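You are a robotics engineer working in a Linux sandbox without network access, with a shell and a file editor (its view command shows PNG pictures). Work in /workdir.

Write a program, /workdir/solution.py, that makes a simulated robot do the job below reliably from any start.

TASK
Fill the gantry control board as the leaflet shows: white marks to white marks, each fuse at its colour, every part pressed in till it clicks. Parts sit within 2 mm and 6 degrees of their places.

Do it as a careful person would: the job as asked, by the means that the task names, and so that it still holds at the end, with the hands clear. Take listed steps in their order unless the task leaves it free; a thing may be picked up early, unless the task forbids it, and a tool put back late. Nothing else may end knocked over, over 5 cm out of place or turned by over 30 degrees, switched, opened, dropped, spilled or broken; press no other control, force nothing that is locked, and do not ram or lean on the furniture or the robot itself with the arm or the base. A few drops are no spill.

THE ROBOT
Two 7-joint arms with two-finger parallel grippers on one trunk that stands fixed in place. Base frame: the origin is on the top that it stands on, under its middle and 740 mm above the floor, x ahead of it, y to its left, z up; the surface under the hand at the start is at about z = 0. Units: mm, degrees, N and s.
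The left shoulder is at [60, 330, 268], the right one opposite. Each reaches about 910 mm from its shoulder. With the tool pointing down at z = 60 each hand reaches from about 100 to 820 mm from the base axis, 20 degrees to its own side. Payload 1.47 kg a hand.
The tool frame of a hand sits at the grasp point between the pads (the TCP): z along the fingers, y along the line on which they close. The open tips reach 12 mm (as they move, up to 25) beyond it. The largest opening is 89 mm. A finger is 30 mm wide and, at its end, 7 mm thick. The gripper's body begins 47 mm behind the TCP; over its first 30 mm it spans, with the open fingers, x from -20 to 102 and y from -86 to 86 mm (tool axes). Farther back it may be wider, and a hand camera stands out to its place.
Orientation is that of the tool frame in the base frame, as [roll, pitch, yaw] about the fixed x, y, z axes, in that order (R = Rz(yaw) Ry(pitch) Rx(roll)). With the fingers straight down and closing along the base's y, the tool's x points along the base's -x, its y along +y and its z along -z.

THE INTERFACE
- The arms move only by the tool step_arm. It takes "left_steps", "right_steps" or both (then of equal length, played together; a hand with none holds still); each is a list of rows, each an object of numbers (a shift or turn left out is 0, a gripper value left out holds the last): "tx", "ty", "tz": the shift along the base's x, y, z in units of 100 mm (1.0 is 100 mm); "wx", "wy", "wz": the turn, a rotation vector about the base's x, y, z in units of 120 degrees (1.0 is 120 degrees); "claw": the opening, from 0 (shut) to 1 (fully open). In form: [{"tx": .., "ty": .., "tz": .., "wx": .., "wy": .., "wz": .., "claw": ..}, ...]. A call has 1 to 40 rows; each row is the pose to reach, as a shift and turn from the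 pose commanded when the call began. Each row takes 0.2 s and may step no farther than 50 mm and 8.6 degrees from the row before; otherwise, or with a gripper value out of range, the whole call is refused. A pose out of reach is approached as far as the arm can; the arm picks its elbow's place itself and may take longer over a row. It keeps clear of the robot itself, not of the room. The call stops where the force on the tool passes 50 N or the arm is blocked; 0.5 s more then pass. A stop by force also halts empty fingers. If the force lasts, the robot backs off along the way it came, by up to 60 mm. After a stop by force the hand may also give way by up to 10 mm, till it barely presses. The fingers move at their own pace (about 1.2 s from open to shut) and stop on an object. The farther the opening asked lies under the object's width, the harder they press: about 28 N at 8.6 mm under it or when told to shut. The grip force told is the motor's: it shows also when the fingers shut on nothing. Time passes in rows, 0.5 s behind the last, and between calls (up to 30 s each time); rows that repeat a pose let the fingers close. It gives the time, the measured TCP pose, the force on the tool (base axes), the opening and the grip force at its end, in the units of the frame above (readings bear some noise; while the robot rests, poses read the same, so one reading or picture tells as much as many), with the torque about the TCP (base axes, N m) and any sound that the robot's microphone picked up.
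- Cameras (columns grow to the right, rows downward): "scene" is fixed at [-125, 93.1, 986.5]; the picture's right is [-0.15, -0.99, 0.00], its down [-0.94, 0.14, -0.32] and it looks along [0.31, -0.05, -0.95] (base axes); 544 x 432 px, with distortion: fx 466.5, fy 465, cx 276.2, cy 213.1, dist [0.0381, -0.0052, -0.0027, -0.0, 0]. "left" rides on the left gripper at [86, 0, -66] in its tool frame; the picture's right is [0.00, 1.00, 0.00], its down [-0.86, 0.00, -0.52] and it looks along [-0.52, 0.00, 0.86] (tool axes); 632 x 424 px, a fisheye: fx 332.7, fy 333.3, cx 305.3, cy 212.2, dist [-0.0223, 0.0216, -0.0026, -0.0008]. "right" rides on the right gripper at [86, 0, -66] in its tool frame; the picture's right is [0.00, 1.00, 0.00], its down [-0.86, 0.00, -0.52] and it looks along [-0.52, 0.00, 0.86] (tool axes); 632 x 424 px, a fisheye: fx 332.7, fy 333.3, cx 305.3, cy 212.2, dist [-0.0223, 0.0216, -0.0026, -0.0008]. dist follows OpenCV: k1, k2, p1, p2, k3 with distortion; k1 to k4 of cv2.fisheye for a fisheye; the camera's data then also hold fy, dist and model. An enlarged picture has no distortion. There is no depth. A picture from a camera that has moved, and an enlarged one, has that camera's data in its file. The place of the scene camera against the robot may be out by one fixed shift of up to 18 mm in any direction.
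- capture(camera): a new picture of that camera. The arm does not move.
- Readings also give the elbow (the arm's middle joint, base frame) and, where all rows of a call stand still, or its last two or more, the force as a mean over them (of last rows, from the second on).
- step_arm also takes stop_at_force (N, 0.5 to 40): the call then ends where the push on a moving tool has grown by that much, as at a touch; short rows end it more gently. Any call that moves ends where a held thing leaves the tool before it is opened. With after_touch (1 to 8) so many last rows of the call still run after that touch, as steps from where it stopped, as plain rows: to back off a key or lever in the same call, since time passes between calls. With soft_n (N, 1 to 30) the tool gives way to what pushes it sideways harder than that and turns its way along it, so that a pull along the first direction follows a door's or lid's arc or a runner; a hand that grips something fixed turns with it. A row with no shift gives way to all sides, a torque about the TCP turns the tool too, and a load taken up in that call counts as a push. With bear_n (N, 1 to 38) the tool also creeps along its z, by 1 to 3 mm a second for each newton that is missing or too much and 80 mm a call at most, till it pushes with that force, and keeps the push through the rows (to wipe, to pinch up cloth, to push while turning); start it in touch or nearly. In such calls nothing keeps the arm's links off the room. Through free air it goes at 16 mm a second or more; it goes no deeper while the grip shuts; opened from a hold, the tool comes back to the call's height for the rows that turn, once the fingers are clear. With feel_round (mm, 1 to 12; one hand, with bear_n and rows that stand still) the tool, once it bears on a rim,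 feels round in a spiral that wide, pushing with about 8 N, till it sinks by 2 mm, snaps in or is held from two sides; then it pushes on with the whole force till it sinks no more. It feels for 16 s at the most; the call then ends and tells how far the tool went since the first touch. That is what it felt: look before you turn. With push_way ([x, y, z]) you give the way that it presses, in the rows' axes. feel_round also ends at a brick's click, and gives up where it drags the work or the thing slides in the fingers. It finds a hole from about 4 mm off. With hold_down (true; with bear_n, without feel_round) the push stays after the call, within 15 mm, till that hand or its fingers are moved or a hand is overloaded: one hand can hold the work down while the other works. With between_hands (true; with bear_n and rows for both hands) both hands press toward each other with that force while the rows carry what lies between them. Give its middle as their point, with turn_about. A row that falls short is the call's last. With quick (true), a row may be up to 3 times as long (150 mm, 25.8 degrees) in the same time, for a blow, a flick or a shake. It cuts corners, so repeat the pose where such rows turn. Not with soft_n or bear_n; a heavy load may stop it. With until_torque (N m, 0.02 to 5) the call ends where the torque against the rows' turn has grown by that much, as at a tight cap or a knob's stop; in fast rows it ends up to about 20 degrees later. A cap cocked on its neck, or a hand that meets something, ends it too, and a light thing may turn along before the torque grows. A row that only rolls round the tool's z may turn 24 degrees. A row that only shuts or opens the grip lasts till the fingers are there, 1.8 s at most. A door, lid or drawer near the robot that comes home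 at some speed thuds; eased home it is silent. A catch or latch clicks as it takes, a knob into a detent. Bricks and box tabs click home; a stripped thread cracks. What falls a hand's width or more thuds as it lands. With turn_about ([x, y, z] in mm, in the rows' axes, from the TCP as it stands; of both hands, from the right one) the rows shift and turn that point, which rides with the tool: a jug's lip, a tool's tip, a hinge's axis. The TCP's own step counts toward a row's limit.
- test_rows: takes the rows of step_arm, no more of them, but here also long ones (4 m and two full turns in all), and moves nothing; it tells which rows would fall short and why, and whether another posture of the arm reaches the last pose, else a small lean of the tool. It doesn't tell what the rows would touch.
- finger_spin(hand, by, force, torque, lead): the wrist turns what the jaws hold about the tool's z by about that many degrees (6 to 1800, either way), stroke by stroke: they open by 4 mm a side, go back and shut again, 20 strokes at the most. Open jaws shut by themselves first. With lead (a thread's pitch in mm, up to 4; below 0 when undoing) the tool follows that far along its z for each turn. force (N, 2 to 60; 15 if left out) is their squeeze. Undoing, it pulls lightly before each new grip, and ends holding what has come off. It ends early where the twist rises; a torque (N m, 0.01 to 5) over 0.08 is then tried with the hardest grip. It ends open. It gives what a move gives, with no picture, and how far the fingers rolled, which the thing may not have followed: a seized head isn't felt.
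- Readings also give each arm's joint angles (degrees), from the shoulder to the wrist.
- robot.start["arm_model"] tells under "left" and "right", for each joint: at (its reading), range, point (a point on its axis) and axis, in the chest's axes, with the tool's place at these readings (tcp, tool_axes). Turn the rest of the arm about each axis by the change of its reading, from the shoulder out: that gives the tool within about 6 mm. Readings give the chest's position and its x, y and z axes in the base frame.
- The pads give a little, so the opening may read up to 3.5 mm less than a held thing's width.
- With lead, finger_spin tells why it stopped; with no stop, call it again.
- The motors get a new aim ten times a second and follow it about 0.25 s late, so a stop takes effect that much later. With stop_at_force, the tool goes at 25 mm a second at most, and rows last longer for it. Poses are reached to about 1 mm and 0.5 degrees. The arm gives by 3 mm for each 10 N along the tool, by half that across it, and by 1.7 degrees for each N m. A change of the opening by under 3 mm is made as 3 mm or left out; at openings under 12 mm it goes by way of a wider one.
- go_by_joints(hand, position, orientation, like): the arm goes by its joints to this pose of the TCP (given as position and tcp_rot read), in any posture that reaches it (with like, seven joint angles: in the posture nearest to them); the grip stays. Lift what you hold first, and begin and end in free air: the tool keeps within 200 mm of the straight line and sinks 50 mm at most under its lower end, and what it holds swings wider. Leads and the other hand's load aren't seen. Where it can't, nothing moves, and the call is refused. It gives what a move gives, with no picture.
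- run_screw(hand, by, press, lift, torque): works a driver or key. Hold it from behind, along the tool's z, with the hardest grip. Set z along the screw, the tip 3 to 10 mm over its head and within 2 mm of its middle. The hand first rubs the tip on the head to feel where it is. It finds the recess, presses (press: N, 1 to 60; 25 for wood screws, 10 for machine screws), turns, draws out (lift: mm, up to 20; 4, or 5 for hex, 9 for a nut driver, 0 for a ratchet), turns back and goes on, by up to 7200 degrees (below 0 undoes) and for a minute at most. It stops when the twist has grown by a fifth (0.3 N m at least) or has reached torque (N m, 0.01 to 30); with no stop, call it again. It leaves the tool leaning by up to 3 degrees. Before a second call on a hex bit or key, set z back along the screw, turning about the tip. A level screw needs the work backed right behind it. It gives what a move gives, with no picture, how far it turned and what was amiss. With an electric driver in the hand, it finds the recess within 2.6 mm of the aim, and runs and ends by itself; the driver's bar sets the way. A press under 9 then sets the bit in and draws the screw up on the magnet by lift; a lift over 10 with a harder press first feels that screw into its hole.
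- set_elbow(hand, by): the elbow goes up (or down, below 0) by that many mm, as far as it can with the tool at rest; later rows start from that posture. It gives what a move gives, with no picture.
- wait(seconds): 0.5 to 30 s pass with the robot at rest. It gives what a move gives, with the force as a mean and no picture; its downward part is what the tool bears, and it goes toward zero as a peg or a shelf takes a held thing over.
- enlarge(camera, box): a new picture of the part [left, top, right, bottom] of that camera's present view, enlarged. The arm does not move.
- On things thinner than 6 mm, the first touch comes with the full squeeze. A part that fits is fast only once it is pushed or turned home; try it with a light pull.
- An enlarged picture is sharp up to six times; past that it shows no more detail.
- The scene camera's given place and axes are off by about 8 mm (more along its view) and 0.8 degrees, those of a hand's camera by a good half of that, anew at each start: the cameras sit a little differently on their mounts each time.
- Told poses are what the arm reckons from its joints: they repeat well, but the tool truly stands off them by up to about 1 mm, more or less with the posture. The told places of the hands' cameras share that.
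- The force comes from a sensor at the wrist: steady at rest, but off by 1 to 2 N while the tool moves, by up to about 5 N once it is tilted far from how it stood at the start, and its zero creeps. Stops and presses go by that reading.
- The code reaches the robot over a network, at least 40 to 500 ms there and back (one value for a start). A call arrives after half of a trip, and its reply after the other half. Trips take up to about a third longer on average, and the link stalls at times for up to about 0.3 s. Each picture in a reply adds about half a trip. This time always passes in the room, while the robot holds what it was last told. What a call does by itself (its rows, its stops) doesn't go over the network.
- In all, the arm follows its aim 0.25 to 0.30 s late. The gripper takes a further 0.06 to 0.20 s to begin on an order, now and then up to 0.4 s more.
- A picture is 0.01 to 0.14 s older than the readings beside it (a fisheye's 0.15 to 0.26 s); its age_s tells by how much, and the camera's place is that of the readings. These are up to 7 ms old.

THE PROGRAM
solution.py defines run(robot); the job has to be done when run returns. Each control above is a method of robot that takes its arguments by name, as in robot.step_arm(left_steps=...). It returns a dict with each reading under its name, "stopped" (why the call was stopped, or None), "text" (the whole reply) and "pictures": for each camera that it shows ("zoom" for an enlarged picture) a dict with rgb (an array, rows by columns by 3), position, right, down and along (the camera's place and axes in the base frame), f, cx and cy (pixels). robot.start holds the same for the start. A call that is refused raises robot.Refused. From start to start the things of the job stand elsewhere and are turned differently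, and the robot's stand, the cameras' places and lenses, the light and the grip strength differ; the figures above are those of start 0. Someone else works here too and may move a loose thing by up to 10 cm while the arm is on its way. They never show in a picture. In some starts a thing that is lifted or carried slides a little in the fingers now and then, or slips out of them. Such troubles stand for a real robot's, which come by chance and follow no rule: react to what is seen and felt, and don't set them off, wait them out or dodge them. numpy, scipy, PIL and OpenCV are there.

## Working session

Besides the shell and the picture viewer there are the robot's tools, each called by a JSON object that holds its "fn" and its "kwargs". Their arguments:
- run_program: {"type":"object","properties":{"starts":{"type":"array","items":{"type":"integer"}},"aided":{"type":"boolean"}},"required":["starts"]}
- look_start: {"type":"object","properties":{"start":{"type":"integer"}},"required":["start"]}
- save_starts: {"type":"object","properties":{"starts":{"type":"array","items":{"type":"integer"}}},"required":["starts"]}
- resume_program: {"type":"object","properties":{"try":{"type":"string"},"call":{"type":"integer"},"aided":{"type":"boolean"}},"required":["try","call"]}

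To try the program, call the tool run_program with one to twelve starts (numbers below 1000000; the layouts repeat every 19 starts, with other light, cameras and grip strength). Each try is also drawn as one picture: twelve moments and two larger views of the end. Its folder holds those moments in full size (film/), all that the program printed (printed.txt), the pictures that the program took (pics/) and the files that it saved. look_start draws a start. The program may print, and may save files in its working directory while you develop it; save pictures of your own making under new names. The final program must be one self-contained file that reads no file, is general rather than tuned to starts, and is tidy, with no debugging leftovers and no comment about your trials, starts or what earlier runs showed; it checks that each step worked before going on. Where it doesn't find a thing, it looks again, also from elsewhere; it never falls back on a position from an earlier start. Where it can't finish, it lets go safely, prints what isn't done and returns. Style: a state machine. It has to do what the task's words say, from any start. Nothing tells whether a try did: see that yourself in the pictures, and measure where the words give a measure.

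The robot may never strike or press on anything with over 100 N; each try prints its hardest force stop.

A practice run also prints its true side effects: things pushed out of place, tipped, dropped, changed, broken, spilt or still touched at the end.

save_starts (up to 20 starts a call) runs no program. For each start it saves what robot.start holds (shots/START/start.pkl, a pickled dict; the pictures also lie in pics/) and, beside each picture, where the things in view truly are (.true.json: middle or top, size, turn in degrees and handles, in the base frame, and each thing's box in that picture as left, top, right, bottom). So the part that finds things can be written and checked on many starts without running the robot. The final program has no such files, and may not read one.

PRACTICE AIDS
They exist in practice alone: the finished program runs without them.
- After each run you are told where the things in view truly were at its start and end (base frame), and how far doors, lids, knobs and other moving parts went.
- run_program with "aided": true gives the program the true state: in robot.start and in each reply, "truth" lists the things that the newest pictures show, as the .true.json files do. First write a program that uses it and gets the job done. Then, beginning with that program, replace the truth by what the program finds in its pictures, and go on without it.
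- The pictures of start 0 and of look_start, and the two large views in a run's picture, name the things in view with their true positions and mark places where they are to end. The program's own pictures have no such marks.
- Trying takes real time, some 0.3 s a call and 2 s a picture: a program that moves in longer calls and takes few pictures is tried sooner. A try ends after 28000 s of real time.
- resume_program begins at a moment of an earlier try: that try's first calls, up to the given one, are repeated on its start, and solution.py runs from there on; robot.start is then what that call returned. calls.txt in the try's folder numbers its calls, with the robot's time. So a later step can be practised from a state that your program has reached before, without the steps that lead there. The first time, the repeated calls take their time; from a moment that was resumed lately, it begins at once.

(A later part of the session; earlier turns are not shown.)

View /workdir/viz/a.png

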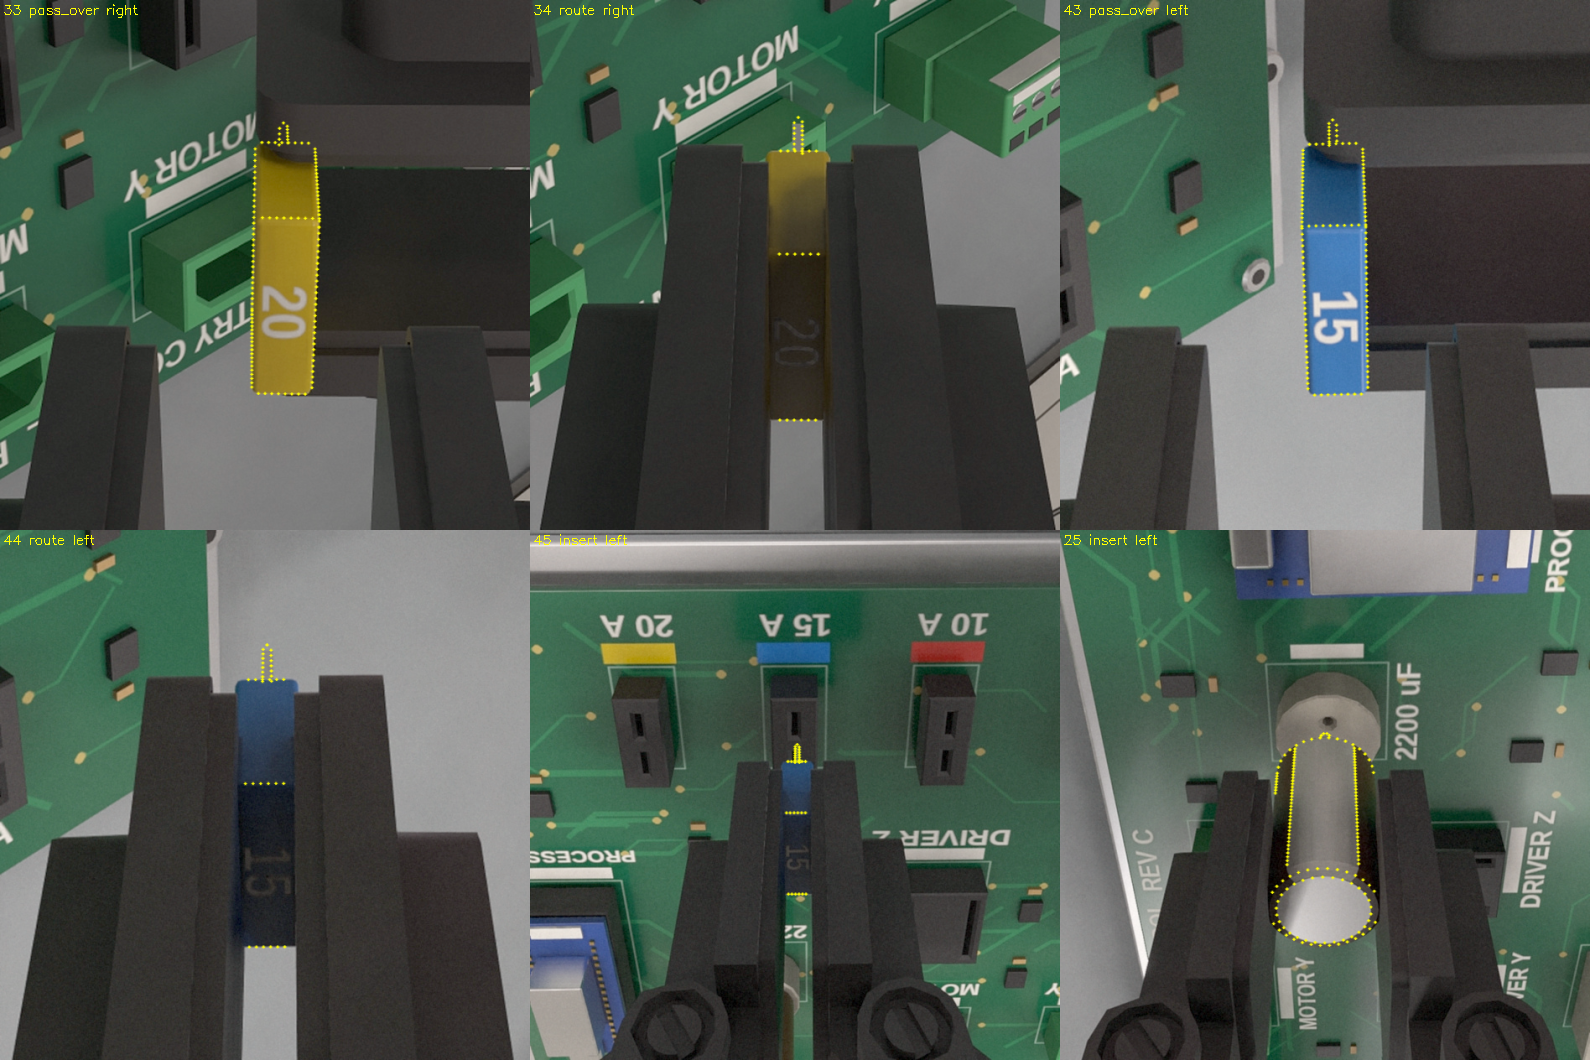

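```bash
cd /workdir; wc -l src/*.py; cat src/a_geometry.py src/b_shape.py src/c_kit.py
```

```text
   105 src/a_geometry.py
   176 src/b_shape.py
   174 src/c_kit.py
   150 src/d_vision.py
   123 src/e_body.py
   126 src/f_rig.py
   212 src/g_bench.py
   323 src/h_finding.py
   132 src/i_scout.py
   254 src/j_grasp.py
   226 src/k_hands.py
   172 src/l_job.py
  2173 total
"""Fill the gantry control board as its leaflet shows.

Parts are found by colour and measured by fitting their shapes to the edges in
the hand cameras' pictures. A part that lies on its side is passed from hand to
hand, so that every part goes into its socket from straight above. Lengths are
in mm, angles in degrees unless a name says otherwise, poses are 4 x 4 matrices.
"""
import itertools
import warnings
from dataclasses import dataclass, field, replace

import cv2
import numpy as np
from scipy.optimize import least_squares
from scipy.spatial.transform import Rotation

X, Y, Z = np.eye(3)


# ---------------------------------------------------------------- geometry

def unit(v):
    v = np.asarray(v, float)
    return v / np.maximum(np.linalg.norm(v, axis=-1, keepdims=True), 1e-12)


def norm(v):
    return float(np.linalg.norm(v))


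def frame(rotation=None, position=(0, 0, 0)):
    pose = np.eye(4)
    if rotation is not None:
        pose[:3, :3] = rotation
    pose[:3, 3] = position
    return pose


def shift(x=0.0, y=0.0, z=0.0):
    return frame(None, (x, y, z))


def turn(axis, degrees):
    return frame(cv2.Rodrigues(unit(axis) * np.radians(degrees))[0])


def axes(x, z, position=(0, 0, 0)):
    """The pose with this z axis and its x axis as near to x as can be."""
    z = unit(z)
    y = unit(np.cross(z, x))
    return frame(np.column_stack([np.cross(y, z), y, z]), position)


def inverse(pose):
    return frame(pose[:3, :3].T, -pose[:3, :3].T @ pose[:3, 3])


def apply(pose, points):
    return np.asarray(points, float) @ pose[:3, :3].T + pose[:3, 3]


def squared_up(matrix):
    left, _, right = np.linalg.svd(matrix)
    return left @ right


def twist(step):
    """A pose from three shifts and a rotation vector in degrees."""
    return frame(cv2.Rodrigues(np.radians(step[3:6]))[0], step[:3])


def untwist(pose):
    return np.r_[pose[:3, 3], Rotation.from_matrix(pose[:3, :3]).as_rotvec(degrees=True)]


def gap(a, b):
    """How far two poses are apart, in mm and in degrees."""
    step = untwist(inverse(a) @ b)
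    return norm(step[:3]), norm(step[3:])


def moved(pose, by):
    """The pose shifted along the base's axes."""
    return frame(None, by) @ pose


def placed(pose, position):
    return frame(pose[:3, :3], position)


def heading(v):
    return float(np.degrees(np.arctan2(v[1], v[0])))


def level(degrees):
    return np.array([np.cos(np.radians(degrees)), np.sin(np.radians(degrees)), 0.0])


def lean(v):
    """The angle between a direction and straight up."""
    return float(np.degrees(np.arccos(np.clip(unit(v)[2], -1, 1))))


def wrap(degrees):
    return (degrees + 180.0) % 360.0 - 180.0


# ------------------------------------------------------------------ shapes

SHARP, SMOOTH, PAINT, BRIGHT, DARK = range(5)

# Colours as they show beside a table top of even grey.
PALETTE = {'table': (120, 120, 120), 'white': (215, 210, 195), 'metal': (180, 176, 168), 'pins': (120, 112, 90),
           'black': (50, 50, 48), 'navy': (45, 58, 125), 'shadow': (14, 24, 56), 'purple': (88, 45, 115),
           'green': (55, 135, 70), 'laminate': (35, 95, 55), 'brown': (105, 64, 38), 'pink': (210, 135, 150),
           'yellow': (205, 170, 45), 'blue': (50, 100, 185), 'red': (190, 45, 42), 'print': (95, 94, 90)}


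def about(width, middle=0.0):
    return middle - width / 2, middle + width / 2


def block(x, y, z):
    """A box as one row: its middle, its half sizes and its nine axis figures."""
    spans = np.array([x, y, z], float)
    return np.r_[spans.mean(1), np.ptp(spans, axis=1) / 2, np.eye(3).ravel()]


def posed(pose, boxes):
    boxes = np.atleast_2d(boxes)
    return np.c_[apply(pose, boxes[:, :3]), boxes[:, 3:6], (pose[:3, :3] @ boxes[:, 6:].reshape(-1, 3, 3)).reshape(-1, 9)]


def box_gaps(first, second):
    """The distance, at least, between each pair of boxes; below 0 where they overlap."""
    a, b = first[:, 6:].reshape(-1, 1, 3, 3), second[:, 6:].reshape(1, -1, 3, 3)
    half_a, half_b = first[:, None, 3:6], second[None, :, 3:6]
    rotation = a.transpose(0, 1, 3, 2) @ b
    size = np.abs(rotation)
    offset = ((second[None, :, :3] - first[:, None, :3])[..., None, :] @ a)[..., 0, :]
    along_a = np.abs(offset) - half_a - (size * half_b[..., None, :]).sum(-1)
    along_b = np.abs((offset[..., None] * rotation).sum(-2)) - half_b - (size * half_a[..., None]).sum(-2)
    p, q = [1, 2, 0], [2, 0, 1]
    across = (np.abs(offset[..., q, None] * rotation[..., p, :] - offset[..., p, None] * rotation[..., q, :])
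              - half_a[..., p, None] * size[..., q, :] - half_a[..., q, None] * size[..., p, :]
              - half_b[..., None, p] * size[..., q] - half_b[..., None, q] * size[..., p])
    length = np.sqrt(np.maximum(1 - rotation ** 2, 1e-9))
    across = np.where(length > 0.05, across / length, -np.inf).max((-1, -2))
    apart = [np.where(g.max(-1) > 0, np.linalg.norm(np.maximum(g, 0), axis=-1), g.max(-1)) for g in (along_a, along_b)]
    return np.maximum(np.maximum(*apart), across)


def point_gaps(points, boxes):
    """The distance of each point from each box."""
    local = ((points[:, None] - boxes[None, :, :3])[..., None, :] @ boxes[:, 6:].reshape(-1, 3, 3))[..., 0, :]
    return np.linalg.norm(np.maximum(np.abs(local) - boxes[:, 3:6], 0), axis=-1)


class Shape:
    """Convex solids with flat marks on them, and sample points along their edges."""

    def __init__(self):
        self.lines, self.faces, self.solids, self.corners, self.bumps = [], [], [], [], []

    def prism(self, colour, outline, bottom, top, radius=0.0, smooth=False, foot=True):
        """An upright solid on a counter-clockwise outline. Its edges are rounded by radius; a smooth
        solid has a sharp foot, and upright edges that show only in its silhouette."""
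        outline = np.asarray(outline, float)
        low = np.c_[outline, np.full(len(outline), bottom)]
        high = np.c_[outline, np.full(len(outline), top)]
        walls = unit(np.cross(np.roll(low, -1, 0) - low, Z))
        faces, lower_radius = [(high, Z, colour), (low, -Z, colour)], 0.0 if smooth else radius
        for i, wall in enumerate(walls):
            j = (i + 1) % len(walls)
            self.lines.append((high[i], high[j], wall, Z, radius, SHARP))
            self.lines.append((low[i], high[i] - smooth * radius * Z, wall, walls[i - 1], lower_radius,
                               SMOOTH if smooth else SHARP))
            if foot:
                self.lines.append((low[i], low[j], wall, -Z, lower_radius, SHARP))
            faces.append((np.array([low[i], low[j], high[j], high[i]]), wall, colour))
        self.faces.append(faces)
        limits = np.r_[(walls * low).sum(1), top - smooth * radius, -bottom]
        self.solids.append((np.vstack([walls, Z, -Z]), limits - 0.45 * lower_radius))
        self.corners.append(np.vstack([low, high]))
        return self

    def box(self, colour, x, y, z, **options):
        return self.prism(colour, [(x[0], y[0]), (x[1], y[0]), (x[1], y[1]), (x[0], y[1])], *z, **options)

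    def bump(self, x, y, z):
        """A box that is in the fingers' way but has no clear edges."""
        self.bumps.append(block(x, y, z))
        return self

    def cylinder(self, colour, size, z, at=(0, 0), sides=24, **options):
        outline = [size / 2 * level(a)[:2] + at for a in np.arange(sides) * 360 / sides]
        return self.prism(colour, outline, *z, smooth=True, **options)

    def patch(self, colour, corners, normal, outlined=(0, 1, 2, 3)):
        """A flat mark on a face of the solid that was added last."""
        corners = np.asarray(corners, float)
        kind = {'white': BRIGHT, 'black': DARK, 'shadow': DARK}.get(colour, PAINT)
        for i in outlined:
            a, b = corners[i], corners[(i + 1) % len(corners)]
            out = unit(np.cross(b - a, normal))
            self.lines.append((a, b, normal, out * np.sign(out @ (a - corners.mean(0))), 0.0, kind))
        self.faces[-1].append((corners, normal, colour))
        return self

    def mark(self, colour, x, y, z, facing=1, **options):
        """A rectangular mark; one of x, y and z is a number, the others are spans."""
        spans = [x, y, z]
        flat = next(i for i in range(3) if np.isscalar(spans[i]))
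        a, b = (i for i in range(3) if i != flat)
        corners = np.full((4, 3), float(spans[flat]))
        corners[:, a] = np.array(spans[a])[[0, 1, 1, 0]]
        corners[:, b] = np.array(spans[b])[[0, 0, 1, 1]]
        return self.patch(colour, corners, facing * np.eye(3)[flat], **options)

    def finish(self, spacing=1.0):
        """Lay out the sample points and the tables that the other methods use."""
        a, b, first, second, radius, kind = (np.array(column) for column in zip(*self.lines))
        count = np.maximum(1, (np.linalg.norm(b - a, axis=1) / spacing - 0.7).astype(int))
        self.line = np.repeat(np.arange(len(a)), count)
        self.share = np.concatenate([(np.arange(n) + 1.0) / (n + 1) for n in count])
        self.points = a[self.line] + (b - a)[self.line] * self.share[:, None]
        self.tangent = unit(b - a)[self.line]
        self.first, self.second = first[self.line], second[self.line]
        self.radius, self.kind = radius[self.line], kind[self.line]
        self.normals = np.vstack([normals for normals, _ in self.solids])
        self.offsets = np.concatenate([offsets for _, offsets in self.solids])
        self.starts = np.cumsum([0] + [len(offsets) for _, offsets in self.solids[:-1]])
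        self.boxes = np.array([block(*zip(c.min(0), c.max(0))) for c in self.corners] + self.bumps)
        self.hull = np.vstack(self.corners)
        self.low, self.high = self.hull.min(0), self.hull.max(0)
        self.middle, self.span = (self.low + self.high) / 2, norm(self.high - self.low) / 2
        faces = [(solid, *face) for solid, faces in enumerate(self.faces) for face in faces]
        self.face_solid = np.array([face[0] for face in faces])
        self.face_corners = np.vstack([face[1] for face in faces])
        self.face_starts = np.cumsum([0] + [len(face[1]) for face in faces])
        self.face_normals = np.array([face[2] for face in faces])
        self.face_colours = np.array([PALETTE[face[3]] for face in faces], float)
        return self

    def hides(self, points, eye):
        """Which of these points the solids hide from an eye (all in the shape's frame)."""
        rays = eye - points
        distance = np.linalg.norm(rays, axis=1, keepdims=True)
        depth = (self.offsets - 0.05 - points @ self.normals.T).astype(np.float32)
        slope = (rays / distance @ self.normals.T).astype(np.float32)
        slope[np.abs(slope) < 1e-6] = 1e-6
        reach = depth / slope
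        enter = np.maximum.reduceat(np.where(slope < 0, reach, 0), self.starts, axis=1)
        leave = np.minimum.reduceat(np.where(slope > 0, reach, np.inf), self.starts, axis=1)
        return (np.maximum(enter, 0) + 0.1 < np.minimum(leave, distance)).any(1)

    def edges_from(self, eye):
        """The edge samples that show from an eye: their numbers, places and weights."""
        rays = unit(eye - self.points)
        first, second = (self.first * rays).sum(1), (self.second * rays).sum(1)
        outline = (first > 0) != (second > 0)
        crease = (first > 0.1) & (second > 0.1) & (self.kind == SHARP)
        index = np.flatnonzero(np.where(self.kind >= PAINT, first > 0.2, outline | crease))
        corner = (self.first + self.second)[index]
        side = unit(np.cross(self.tangent[index], rays[index]))
        side *= np.sign((side * corner).sum(1))[:, None]
        side[crease[index]] = unit(corner[crease[index]])
        points = self.points[index] + self.radius[index, None] * (side - corner)
        weight = np.where(crease[index], np.where(self.radius[index] > 0, 0.15, 0.5), 1.0)
        free = ~self.hides(points, eye)
        return index[free], points[free], weight[free]

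    def paint(self, canvas, pixels, eye, values):
        """Draw the faces that turn toward an eye (in the shape's frame), given their corners' pixels."""
        pixels = np.round(16 * np.clip(pixels, -3000, 3000)).astype(np.int32)
        front = ((eye - self.face_corners[self.face_starts[:-1]]) * self.face_normals).sum(1) > 0
        away = np.abs(eye[2] - self.boxes[:, 2]) + 0.01 * np.linalg.norm(eye - self.boxes[:, :3], axis=1)
        order = np.argsort(-away[self.face_solid], kind='stable')
        for i in order[front[order]]:
            cv2.fillConvexPoly(canvas, pixels[self.face_starts[i]:self.face_starts[i + 1]], values[i], cv2.LINE_8, 4)
        return canvas


# ----------------------------------------------------------------- the kit
# A part's frame has its origin where it bears on its socket and, once it is
# seated, the board's axes. The board's frame lies on the table under its middle.

@dataclass(frozen=True)
class Hold:
    """Two opposite faces to grip: the axis across them, how far apart they are,
    their middle and their half sizes. A spare hold only serves to move the part."""
    axis: int
    width: float
    middle: tuple
    half: tuple
    spare: bool = False

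    @property
    def points(self):
        grid = np.array(list(itertools.product(np.linspace(-0.92, 0.92, 12), repeat=2)))
        return self.middle + np.insert(grid, self.axis, 0, axis=1) * self.half

    @property
    def area(self):
        return 4 * np.delete(self.half, self.axis).prod()


@dataclass(eq=False)
class Kind:
    name: str
    shape: Shape
    colours: tuple
    holds: list
    rests: list
    grip_depth: float
    turns: tuple = (0,)
    round: bool = False


def processor_kind():
    shape = Shape().box('navy', about(50), about(22.1), (2.5, 4)).mark('white', (-24.35, -20.85), about(11.8), 4)
    for y in (-7.65, 7.65):
        shape.mark('pins', about(39), about(1, y), 4, outlined=()).bump(about(39), about(1, y), (4, 5.3))
    shape.box('metal', about(26, -1), about(12), (4, 12.9), radius=0.5)
    shape.box('metal', (18.4, 24.7), about(7.7), (4, 7.6), radius=0.8)
    for y in (-7.65, 7.65):
        shape.box('pins', about(39), about(0.7, y), (-6, 0))
    holds = [Hold(1, 12, (-1, 0, 8.5), (13, 0, 4.4)), Hold(0, 26, (-1, 0, 10.5), (0, 6, 2.4), True),
             Hold(1, 22.1, (0, 0, 2), (25, 0, 2), True)]
    return Kind('processor', shape.finish(), ('navy',), holds, [Z], 6.8)


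def driver_kind():
    shape = Shape().box('purple', about(23), about(20.2), (2.45, 4)).mark('white', (-10.7, -7.4), about(11.7), 4)
    for y in (-7.6, 7.6):
        shape.mark('pins', about(18.9), about(1, y), 4, outlined=()).bump(about(18.9), about(1, y), (4, 5.3))
    shape.box('blue', about(13.8, 1.5), about(12.25), (4, 6.5)).mark('shadow', about(13.8, 1.5), about(12), 6.5, outlined=())
    for y in (np.arange(5) - 2) * 2.77:
        shape.box('blue', about(13.8, 1.5), about(1.17, y), (6.5, 16.8), foot=False)
        for side in (-1, 1):
            if side * y < 5:
                shape.mark('shadow', about(13.8, 1.5), y + 0.585 * side, (6.5, 16.8), side, outlined=())
    for y in (-7.6, 7.6):
        shape.box('pins', about(18.9), about(0.7, y), (-6, 0))
    holds = [Hold(1, 12.25, (1.5, 0, 10.4), (6.9, 0, 6.4)), Hold(0, 13.8, (1.5, 0, 10.4), (0, 6.1, 6.4)),
             Hold(1, 20.2, (0, 0, 2), (11.5, 0, 2), True), Hold(0, 23, (0, 0, 2), (0, 10, 2), True)]
    return Kind('driver', shape.finish(0.8), ('purple', 'blue'), holds, [Z], 10.0)


def terminal_kind():
    shape = Shape().box('green', about(13), about(22), (0, 15.9), radius=0.7)
    shape.mark('white', (-5.87, -3.73), about(19.2), 15.9).mark('white', -6.5, about(19.2), (10.6, 15), -1)
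    for y in (np.arange(4) - 1.5) * 5.08:
        shape.mark('black', (3.04, 5.6), about(3.75, y), 15.9).mark('black', 6.5, about(3.75, y), (4, 11.05))
        shape.patch('white', [1.72 * level(a) + (-1.5, y, 15.9) for a in range(0, 360, 45)], Z, outlined=range(8))
    shape.prism('green', [(-3.3, -9), (1, -9), (3.5, -6.5), (3.5, 6.5), (1, 9), (-3.3, 9)], -8, 0)
    holds = [Hold(1, 22, (0, 0, 8), (6.5, 0, 8)), Hold(0, 13, (0, 0, 8), (0, 11, 8))]
    return Kind('terminal block', shape.finish(0.8), ('green',), holds, [Z, X, -X], 11.0)


def capacitor_kind():
    shape = Shape().cylinder('brown', 18, (0, 32), sides=36, radius=1.8)
    stripe = [9.12 * level(a) for a in np.linspace(-126, -54, 7)]
    for i, (a, b) in enumerate(zip(stripe, stripe[1:])):
        shape.patch('white', [a + 0.3 * Z, b + 0.3 * Z, b + 30.4 * Z, a + 30.4 * Z], unit(a + b),
                    outlined={0: (3,), 5: (1,)}.get(i, ()))
    shape.patch('metal', [7.25 * level(a) + 32 * Z for a in range(0, 360, 12)], Z, outlined=range(30))
    shape.cylinder('metal', 3.0, (-7, 0), (0, 4), sides=8).cylinder('metal', 1.8, (-7, 0), (0, -4), sides=8)
    holds = [Hold(1, 18, (0, 0, 15.5), (3, 0, 15.5))]
    rests = [level(a) for a in range(0, 360, 45)]
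    return Kind('capacitor', shape.finish(0.8), ('brown',), holds, rests, 17.0, round=True)


def fuse_kind(colour):
    shape = Shape().box(colour, about(19), about(5.4), (0, 12.9), radius=0.5)
    for x in (-4.75, 4.75):
        shape.box('metal', about(5.4, x), about(0.7), (-6.95, 0))
    holds = [Hold(0, 19, (0, 0, 6.5), (0, 2.7, 6.4)), Hold(1, 5.4, (0, 0, 6.5), (9.5, 0, 6.4)),
             Hold(2, 19.85, (0, 0, 3), (7.5, 2.7, 0), True)]
    return Kind(colour + ' fuse', shape.finish(0.6), (colour,), holds, [Y], 8.0, turns=(0, 180))


def relay_kind():
    shape = Shape().box('black', about(27), about(27), (0, 25), radius=1.2).mark('white', (-11.9, -8.1), about(20.2), 25)
    shape.mark('print', (0, 4), about(20), 25, outlined=())
    for y in (-8.45, 8.45):
        shape.box('pins', about(6.3), about(0.8, y), (-10, 0))
    shape.box('pins', about(0.8, 8.45), about(6.3), (-10, 0)).box('pins', about(6.3, -8.5), about(0.8), (-10, 0))
    holds = [Hold(1, 27, (0, 0, 12.5), (13.5, 0, 12.5)), Hold(0, 27, (0, 0, 12.5), (0, 13.5, 12.5))]
    return Kind('relay', shape.finish(), ('black',), holds, [Z], 15.0)


PROCESSOR, DRIVER, TERMINAL, CAPACITOR, RELAY = (
    make() for make in (processor_kind, driver_kind, terminal_kind, capacitor_kind, relay_kind))
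YELLOW_FUSE, BLUE_FUSE, RED_FUSE = (fuse_kind(colour) for colour in ('yellow', 'blue', 'red'))
KINDS = [PROCESSOR, DRIVER, TERMINAL, CAPACITOR, YELLOW_FUSE, BLUE_FUSE, RED_FUSE, RELAY]
BOARD_TOP = 12.0


@dataclass(eq=False)
class Socket:
    name: str
    kind: Kind
    place: tuple
    size: tuple
    colour: str
    mark: tuple

    @property
    def seat(self):
        return shift(*self.place, BOARD_TOP + self.size[2])


# In the order of the leaflet's steps. A mark is its colour, offset and size.
SOCKETS = [
    Socket('PROCESSOR', PROCESSOR, (22, -98), (46, 21, 8), 'black', ('white', (-27.6, 0), (3.55, 21.2))),
    *(Socket('DRIVER ' + name, DRIVER, (6, y), (25, 21, 8), 'black', ('white', (-17, 0), (3.55, 21.2)))
      for name, y in zip('XYZ', (85, 37, -11))),
    *(Socket('MOTOR ' + name, TERMINAL, (56, y), (13, 24, 10), 'green', ('white', (-11, 0), (3.55, 21.2)))
      for name, y in zip('XYZ', (85, 37, -11))),
    Socket('2200 uF', CAPACITOR, (32, -54), (20.8, 20.8, 9), 'white', ('white', (0, -15), (14.4, 3.2))),
    *(Socket(name, kind, (-50, y), (22, 9, 8.6), 'black', (kind.colours[0], (-16.2, 0), (4.5, 14.2)))
      for name, kind, y in (('20 A', YELLOW_FUSE, -74), ('15 A', BLUE_FUSE, -44), ('10 A', RED_FUSE, -14))),
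    *(Socket('RELAY ' + name, RELAY, (-48, y), (30, 30, 12), 'white', ('white', (-19.6, 0), (3.55, 21.2)))
      for name, y in zip('AB', (88, 36))),
]


def board_shape(spacing):
    shape = Shape().box('laminate', about(160), about(240), (BOARD_TOP - 1.6, BOARD_TOP + 0.25), foot=False)
    for socket in SOCKETS:
        colour, offset, size = socket.mark
        shape.mark(colour, *(about(s, p + o) for s, p, o in zip(size, socket.place, offset)), BOARD_TOP + 0.25)
    for socket in SOCKETS:
        (x, y), height = socket.place, (BOARD_TOP, BOARD_TOP + socket.size[2])
        if socket.kind.round:
            shape.cylinder(socket.colour, socket.size[0], height, (x, y), foot=False)
        else:
            shape.box(socket.colour, about(socket.size[0], x), about(socket.size[1], y), height, foot=False)
    return shape.finish(spacing)


BOARD, COARSE_BOARD = board_shape(1.2), board_shape(3.0)
BOARD_BOXES = np.vstack([BOARD.boxes[1:], block(about(160), about(240), (0, BOARD_TOP)),
                         block(about(166), about(251), (0, 4.5)),
                         *(block(about(7, x), about(7, y), (0, 8)) for x in (-44, 44) for y in (-122.5, 122.5)),
                         *(block(about(6, x), about(6, y), (0, BOARD_TOP + 3)) for x in (-75, 75) for y in (-115, 115))])
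HOLDER = Shape().box('pink', about(96), about(132), (0, 16), radius=0.6).finish(3.0)

# The leaflet's frame lies under the middle of its lower edge; the card leans back along x.
CARD_LEAN, CARD_SIZE = 30.0, (306.0, 420.0)
CARD_IN_LEAFLET = turn(Y, CARD_LEAN - 90)
CARD = Shape().box('white', (0, CARD_SIZE[0]), about(CARD_SIZE[1]), (-2, 0)).finish(6.0)
LEAFLET_BOXES = np.vstack([posed(CARD_IN_LEAFLET, block((0, CARD_SIZE[0]), about(CARD_SIZE[1] + 4), (-90, 3))),
                           block((60, 195), about(CARD_SIZE[1] + 4), (0, 80))])
```

```bash
cd /workdir; cat src/k_hands.py src/l_job.py
```

```text
# ---------------------------------------------------------- handling parts

def rolls_of(part, step=15):
    """The turns about its own axis that a part's outline does not give away."""
    return [turn(part.pose[:3, 2], a) for a in (range(0, 360, step) if part.kind.round else (0,))]


class Hands:
    """Takes, passes, lays down and seats one part at a time."""

    PRESS = 30.0

    def __init__(self, mover, scout, planner):
        self.mover, self.scout, self.planner = mover, scout, planner
        self.rig, self.bench = mover.rig, mover.bench
        self.hand = self.kind = self.grasp = None

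    def note_hold(self, hand, kind=None, grasp=None):
        self.hand, self.kind, self.grasp = hand, kind, grasp
        for each in HANDS:
            self.mover.held[each] = Part(kind, inverse(grasp.tool)) if grasp and each == hand else None

    def held(self):
        """The held part as it now stands in the base frame."""
        return Part(self.kind, self.rig.tool(self.hand) @ inverse(self.grasp.tool))

    def grips(self, hand, hold):
        return max(hold.width - 4.0, 1.0) < self.rig.opening(hand) < hold.width + 1.5

    def check_hold(self):
        if not self.grips(self.hand, self.grasp.hold):
            raise Trouble(f'the {self.kind.name} has slipped in the {self.hand} hand')

    def go(self, hand, pose, near):
        """Travel to a pose in a posture near to these joint angles."""
        joints = self.rig.arms[hand].solve(pose, near)
        if joints is None:
            raise Trouble(f'the {hand} arm has no posture for that pose')
        self.mover.travel(hand, pose, joints)

    def adjust(self, hand, pose):
        """Make a short, exact move."""
        self.rig.swing(hand, pose, self.rig.joints(hand))

    def rise(self, hand, height):
        """Lift a hand, straight up if it can and else backward."""
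        for pose in (moved(self.rig.aim[hand], height * Z), self.rig.aim[hand] @ shift(z=-height)):
            if self.rig.reaches(hand, pose):
                return self.rig.glide(hand, pose, 10.0)
        raise Trouble(f'the {hand} hand cannot rise')

    def close_in(self, hand, pose, beyond=0.0):
        """Slide the open fingers round a part. A touch near the end of the way is the floor under it."""
        if not self.rig.reaches(hand, pose):
            raise Trouble(f'the {hand} hand would meet the robot')
        if self.rig.feel(hand, pose @ shift(z=beyond)):
            short = apply(inverse(self.rig.tool(hand)), pose[:3, 3])[2]
            self.adjust(hand, self.rig.tool(hand) @ shift(z=-0.7 if short < 2.5 else -STANDOFF + short))
            if short >= 2.5:
                raise Trouble(f'the {hand} fingers met something {short:.0f} mm early')

    def shut_on(self, hand, part, grasp):
        """Grip a part, and give the grasp as it came about."""
        self.rig.grip(hand, 0)
        if not self.grips(hand, grasp.hold):
            width = self.rig.opening(hand)
            self.rig.grip(hand, grasp.opening)
            raise Trouble(f'the {hand} fingers shut to {width:.0f} mm and not on the {part.kind.name}')
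        astray = apply(inverse(part.pose @ grasp.tool), self.rig.tool(hand)[:3, 3])
        return replace(grasp, tool=grasp.tool @ shift(astray[0], 0, astray[2]))

    def hover_over(self, part, move):
        """Bring the open fingers over a loose part and measure it from there. Gives None where it is gone."""
        hand = move.hand
        self.mover.park(OTHER[hand])
        self.rig.grip(hand, move.grasp.opening)
        self.go(hand, move.pose @ shift(z=-STANDOFF), move.joints)
        view = self.scout.look(hand, part.middle, part.kind.shape.span + 14)
        seen = followed(view, self.bench.grounded(part), resting(part), [turn(Z, quarter + a) for quarter in (0, 90, 180, 270) for a in range(-12, 13, 4)], 7)
        return seen if seen.worth > 0.3 else None

    def pick(self, part, move):
        hand, pose = move.hand, part.pose @ move.grasp.tool
        self.adjust(hand, pose @ shift(z=-STANDOFF))
        tips = box_gaps(posed(pose, move.grasp.boxes()), TABLE).min() - self.bench.floor(part.middle)
        self.close_in(hand, pose, 2.0 if -2 < tips < 1.5 else 0.0)
        self.note_hold(hand, part.kind, self.shut_on(hand, part, move.grasp))
        self.bench.loose.remove(part)
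        self.rise(hand, 40)
        self.check_hold()

    def measure_held(self, view=None):
        """Measure how the part sits in the fingers."""
        self.grasp = self.grasp.squared(self.kind)
        part, tool = self.held(), self.rig.tool(self.hand)
        view = view or self.scout.look(self.hand, part.middle, part.kind.shape.span + 8)
        self.check_hold()
        stiffness = loose_in_roll(part, spring((1.5, 0.4, 1.2), (0.2, 3, 0.2), inverse(self.grasp.tool)))
        seen = followed(view, part, stiffness, [turn(tool[:3, 1], a) @ roll for a in range(-15, 16, 5) for roll in rolls_of(part)], 5)
        if seen.worth < 0.15:
            raise Trouble(f'the {part.kind.name} does not show in the {self.hand} hand as it should')
        self.note_hold(self.hand, self.kind, replace(self.grasp, tool=inverse(seen.pose) @ tool))

    def pass_over(self, giving, taking):
        """Pass the held part to the other hand."""
        giver, taker, grasp = giving.hand, taking.hand, taking.grasp
        self.mover.park(taker)
        self.go(giver, giving.pose, giving.joints)
        self.check_hold()
        self.rig.grip(taker, grasp.opening)
        far = taking.pose @ shift(z=-STANDOFF - 35)
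        self.go(taker, far, taking.joints)
        try:
            taken = self.take_over(taking)
        except Trouble:
            self.rig.glide(taker, far, 10.0)
            raise
        self.rig.grip(giver, self.grasp.hold.width + 9)
        self.note_hold(taker, self.kind, taken)
        self.rig.glide(giver, self.rig.aim[giver] @ shift(z=-STANDOFF - 35), 10.0)
        self.check_hold()

    def take_over(self, taking):
        """Shut the free hand on the part that the other holds out to it."""
        taker, grasp, expected = taking.hand, taking.grasp, taking.pose @ inverse(taking.grasp.tool)
        self.adjust(taker, taking.pose @ shift(z=-STANDOFF))
        part = self.held()
        view = self.scout.look(taker, part.middle, part.kind.shape.span + 10)
        view.blockers.append((finger_shape(self.rig.opening(self.hand)), self.rig.tool(self.hand)))
        part = followed(view, part, loose_in_roll(part, spring(1.0, 2.0)), rolls_of(part), 5)
        if part.worth < 0.15 or norm(part.middle - apply(expected, self.kind.shape.middle)) > 3.0:
            raise Trouble(f'the {self.kind.name} has slid in the {self.hand} hand')
        if part.kind.round:
            roll = heading(apply(inverse(placed(part.pose, (0, 0, 0))), expected[:3, 0]))
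            grasp = replace(grasp, tool=turn(Z, roll) @ grasp.tool)
        self.adjust(taker, part.pose @ grasp.tool @ shift(z=-STANDOFF))
        self.close_in(taker, part.pose @ grasp.tool)
        return self.shut_on(taker, part, grasp)

    def lay_down(self, move):
        """Lay the held part on the table, and give it as it then lies."""
        hand = self.hand
        self.mover.park(OTHER[hand])
        self.go(hand, moved(move.pose, 35 * Z), move.joints)
        self.rig.feel(hand, moved(move.pose, -3 * Z))
        if self.rig.tool(hand)[2, 3] > move.pose[2, 3] + 6:
            self.rise(hand, 30)
            raise Trouble('the spot on the table is not free')
        part = self.held()
        self.let_go(self.grasp.hold.width + 10)
        return part

    def let_go(self, opening):
        hand = self.hand
        self.rig.grip(hand, opening)
        self.note_hold(hand)
        self.rise(hand, 35)

    def sight_board(self, view, part):
        """The board's pose as a close view shows it behind a part."""
        view.blockers.append((part.kind.shape, part.pose))
        fit = fit_edges([view], BOARD, self.bench.board, spring((1.5, 1.5, 0.4), (0.1, 0.1, 0.2)), (2, 1, 0.5))
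        view.blockers.pop()
        if fit.support < 0.3:
            raise Trouble('the board does not show well')
        return fit.pose

    def sight_socket(self, socket):
        """The tool's pose that seats the held part, from one picture of it and the socket."""
        view = self.scout.look(self.hand, (self.held().middle + apply(self.bench.board, socket.seat[:3, 3])) / 2, 46)
        self.measure_held(view)
        seat = self.sight_board(view, self.held()) @ socket.seat
        return min((seat @ turn(Z, a) @ self.grasp.tool for a in self.kind.turns),
                   key=lambda goal: gap(goal, self.rig.tool(self.hand))[1])

    def insert(self, socket, move):
        """Put the held part into a socket, press it and let go."""
        hand, pins = self.hand, -self.kind.shape.low[2]
        self.mover.park(OTHER[hand])
        self.go(hand, moved(move.pose, (pins + 10) * Z), move.joints)
        goal = self.sight_socket(socket)
        if gap(goal, move.pose)[1] > 10 or gap(goal, move.pose)[0] > 5:
            raise Trouble(f'the {self.kind.name} has shifted in the {hand} hand')
        for _ in range(3):
            self.adjust(hand, moved(goal, (pins + 4) * Z))
            goal, clicks = self.sight_socket(socket), self.rig.clicks
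            self.adjust(hand, moved(goal, (pins + 3) * Z))
            self.rig.feel(hand, goal, 4.0, 2.0)
            for force in (10, 16, 22, 28):
                self.push(hand, goal, force)
                if self.rig.clicks > clicks:
                    break
            if (self.rig.tool(hand) - goal)[2, 3] < pins - 1.5:
                return self.let_go(self.grasp.hold.width + 7)
        raise Trouble(f'the {self.kind.name} does not enter {socket.name}')

    def push(self, hand, pose, force):
        """Press straight down to a pose and beyond it with this force, then ease off."""
        below = moved(self.rig.aim[hand], ((pose - self.rig.aim[hand])[2, 3] - 0.6 * force) * Z)
        if not self.rig.step(hand, self.rig.rows(hand, below, 1.2), below, stop_at_force=force):
            self.adjust(hand, self.rig.tool(hand))

    def height_in(self, hand, socket):
        """How far the part in a socket stands above its seat, as a hand's camera sees it; None with no part there."""
        part = Part(socket.kind, self.bench.board @ socket.seat)
        view = self.scout.look(hand, part.middle, 46, socket)
        seat = self.sight_board(view, part) @ socket.seat
        stiffness = spring((0.15, 0.15, 2), (1.5, 1.5, 0.5))
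        seen = max((judged([view], part.kind, fit_edges([view], part.kind.shape, seat @ shift(z=z), stiffness, (1.6, 0.9, 0.5)))
                    for z in np.arange(0, 1 - part.kind.shape.low[2], 2.0)), key=lambda found: found.worth)
        self.dbg = (seen.worth, untwist(inverse(seat) @ seen.pose), view, seen)
        return apply(inverse(seat), seen.middle)[2] - part.kind.shape.middle[2] if seen.worth > 0.25 else None

    def press_home(self, move):
        """Press a part down with the shut fingertips; the move is theirs with the part seated."""
        hand = move.hand
        self.mover.park(OTHER[hand])
        self.rig.grip(hand, 0)
        self.go(hand, moved(move.pose, 25 * Z), move.joints)
        self.rig.feel(hand, move.pose)
        self.push(hand, move.pose, self.PRESS)
        self.rise(hand, 35)
        self.rig.grip(hand, 40)
        self.hand = hand


# --------------------------------------------------------------- the job

class Job:
    """The state machine: each state is a method that gives the next state."""

    MOST_STATES, MOST_TOURS, MOST_PRESSES = 70, 6, 3
    HOME = 1.2

    def __init__(self, robot):
        self.rig, self.bench = Rig(robot), Bench()
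        self.mover = Mover(self.rig, self.bench)
        self.scout, self.planner = Scout(self.mover), Planner(self.mover)
        self.hands = Hands(self.mover, self.scout, self.planner)
        self.socket = self.part = self.move = self.taking = self.last_seen = None
        self.given_up = []
        self.states_used = self.mishaps = self.presses = self.clicks = 0

    def run(self):
        state = self.begin
        while state:
            self.states_used += 1
            if self.states_used == self.MOST_STATES:
                state = self.give_up
            elif self.states_used == self.MOST_STATES + 10:
                state = self.finish
            try:
                state = state()
            except Trouble as trouble:
                print(f'{self.socket.name if self.socket else "Survey"}: {trouble}.')
                state = self.recover

    def begin(self):
        for hand in HANDS:
            self.rig.glide(hand, moved(self.rig.tool(hand), max(0, 320 - self.rig.tool(hand)[2, 3]) * Z))
        return self.survey

    def survey(self):
        if self.scout.tours >= self.MOST_TOURS:
            return self.give_up
        self.scout.survey()
        return self.locate if self.socket else self.choose

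    def choose(self):
        """Turn to the leaflet's next step."""
        self.socket = next((s for s in SOCKETS if s not in self.bench.seated and s not in self.given_up), None)
        self.part = self.move = None
        self.states_used = self.mishaps = 0
        self.planner.barred.clear()
        return self.locate if self.socket else self.finish

    def locate(self):
        """Choose a loose part for the socket, and measure it closely unless it plainly stands upright."""
        kind, self.move = self.socket.kind, None
        parts = ([part for part in self.bench.loose if part.kind is kind]
                 or [part for part in self.bench.doubtful if part.kind is kind])
        if not parts:
            return self.survey
        self.part = self.scout.confirmed(max(parts, key=lambda part: part.worth))
        return self.approach if self.part else self.locate

    def search(self):
        self.scout.search_near(self.last_seen)
        return self.locate

    def approach(self):
        part = self.part
        self.move = self.planner.picking(part, self.socket)
        if not self.move:
            self.planner.barred.clear()
            raise Trouble(f'the fingers have no room round the {part.kind.name}')
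        seen = self.hands.hover_over(part, self.move)
        if not seen:
            self.bench.loose.remove(part)
            self.last_seen = part.middle
            return self.search
        distance, angle = gap(part.pose, seen.pose)
        part.pose = seen.pose
        return self.pick if distance < 2.5 and angle < 12 else self.approach

    def pick(self):
        self.hands.pick(self.part, self.move)
        return self.route

    def route(self):
        """See how the part sits in the fingers, and choose its way from there."""
        hands, obstacles, self.move = self.hands, self.bench.obstacles(), None
        hands.measure_held()
        self.move = self.planner.seating(hands.hand, hands.grasp, self.socket, obstacles)
        if self.move:
            return self.insert
        for taken in self.planner.takings(hands.hand, hands.grasp, self.socket, obstacles)[:2]:
            self.move, self.taking = self.planner.meeting(hands.hand, hands.grasp, taken) or (None, None)
            if self.move:
                return self.pass_over
        return self.lay_down

    def pass_over(self):
        self.hands.pass_over(self.move, self.taking)
        return self.route

    def lay_down(self):
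        hands = self.hands
        self.move = self.planner.setting_down(hands.hand, hands.kind, hands.grasp)
        if not self.move:
            raise Trouble('there is no free spot on the table')
        self.part = hands.lay_down(self.move)
        self.bench.loose.append(self.part)
        return self.locate if self.states_used < self.MOST_STATES else self.give_up

    def insert(self):
        self.clicks, self.presses = self.rig.clicks, 0
        self.hands.insert(self.socket, self.move)
        return self.verify

    def verify(self):
        """A part is home when it has clicked and shows at the height of its seat."""
        height, seat = self.hands.height_in(self.hands.hand, self.socket), self.bench.board @ self.socket.seat
        if height is None:
            self.last_seen = seat[:3, 3]
            return self.search
        if height < self.HOME and (self.rig.clicks > self.clicks or self.presses):
            self.bench.seated[self.socket] = Part(self.socket.kind, seat)
            return self.choose
        return self.press if self.presses < self.MOST_PRESSES else self.give_up

    def press(self):
        self.presses += 1
        self.move = self.planner.pressing(self.socket)
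        if not self.move:
            return self.give_up
        self.hands.press_home(self.move)
        return self.verify

    def recover(self):
        """Go on from what the hands now hold."""
        hands, move, self.move = self.hands, self.move, None
        self.mishaps += 1
        if not self.socket:
            return self.begin
        if hands.grasp and self.rig.opening(hands.hand) < 1.0:
            self.last_seen = hands.held().middle
            hands.let_go(40)
            return self.search
        if move:
            self.planner.bar(move.hand, move.pose)
        if hands.grasp:
            return self.route if self.mishaps % 3 and hands.grips(hands.hand, hands.grasp.hold) else self.lay_down
        if self.part:
            self.part.worth = 0.0
        return self.locate

    def give_up(self):
        self.states_used = max(self.states_used, self.MOST_STATES)
        if self.hands.grasp:
            return self.lay_down
        self.given_up += [self.socket] if self.socket else SOCKETS
        return self.choose

    def finish(self):
        for hand in HANDS:
            try:
                self.mover.park(hand)
            except Trouble as trouble:
                print(f'Parking: {trouble}.')
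        missing = [socket.name for socket in SOCKETS if socket not in self.bench.seated]
        print('Not done: ' + ', '.join(missing) if missing else 'All parts are seated.')


def run(robot):
    Job(robot).run()
```

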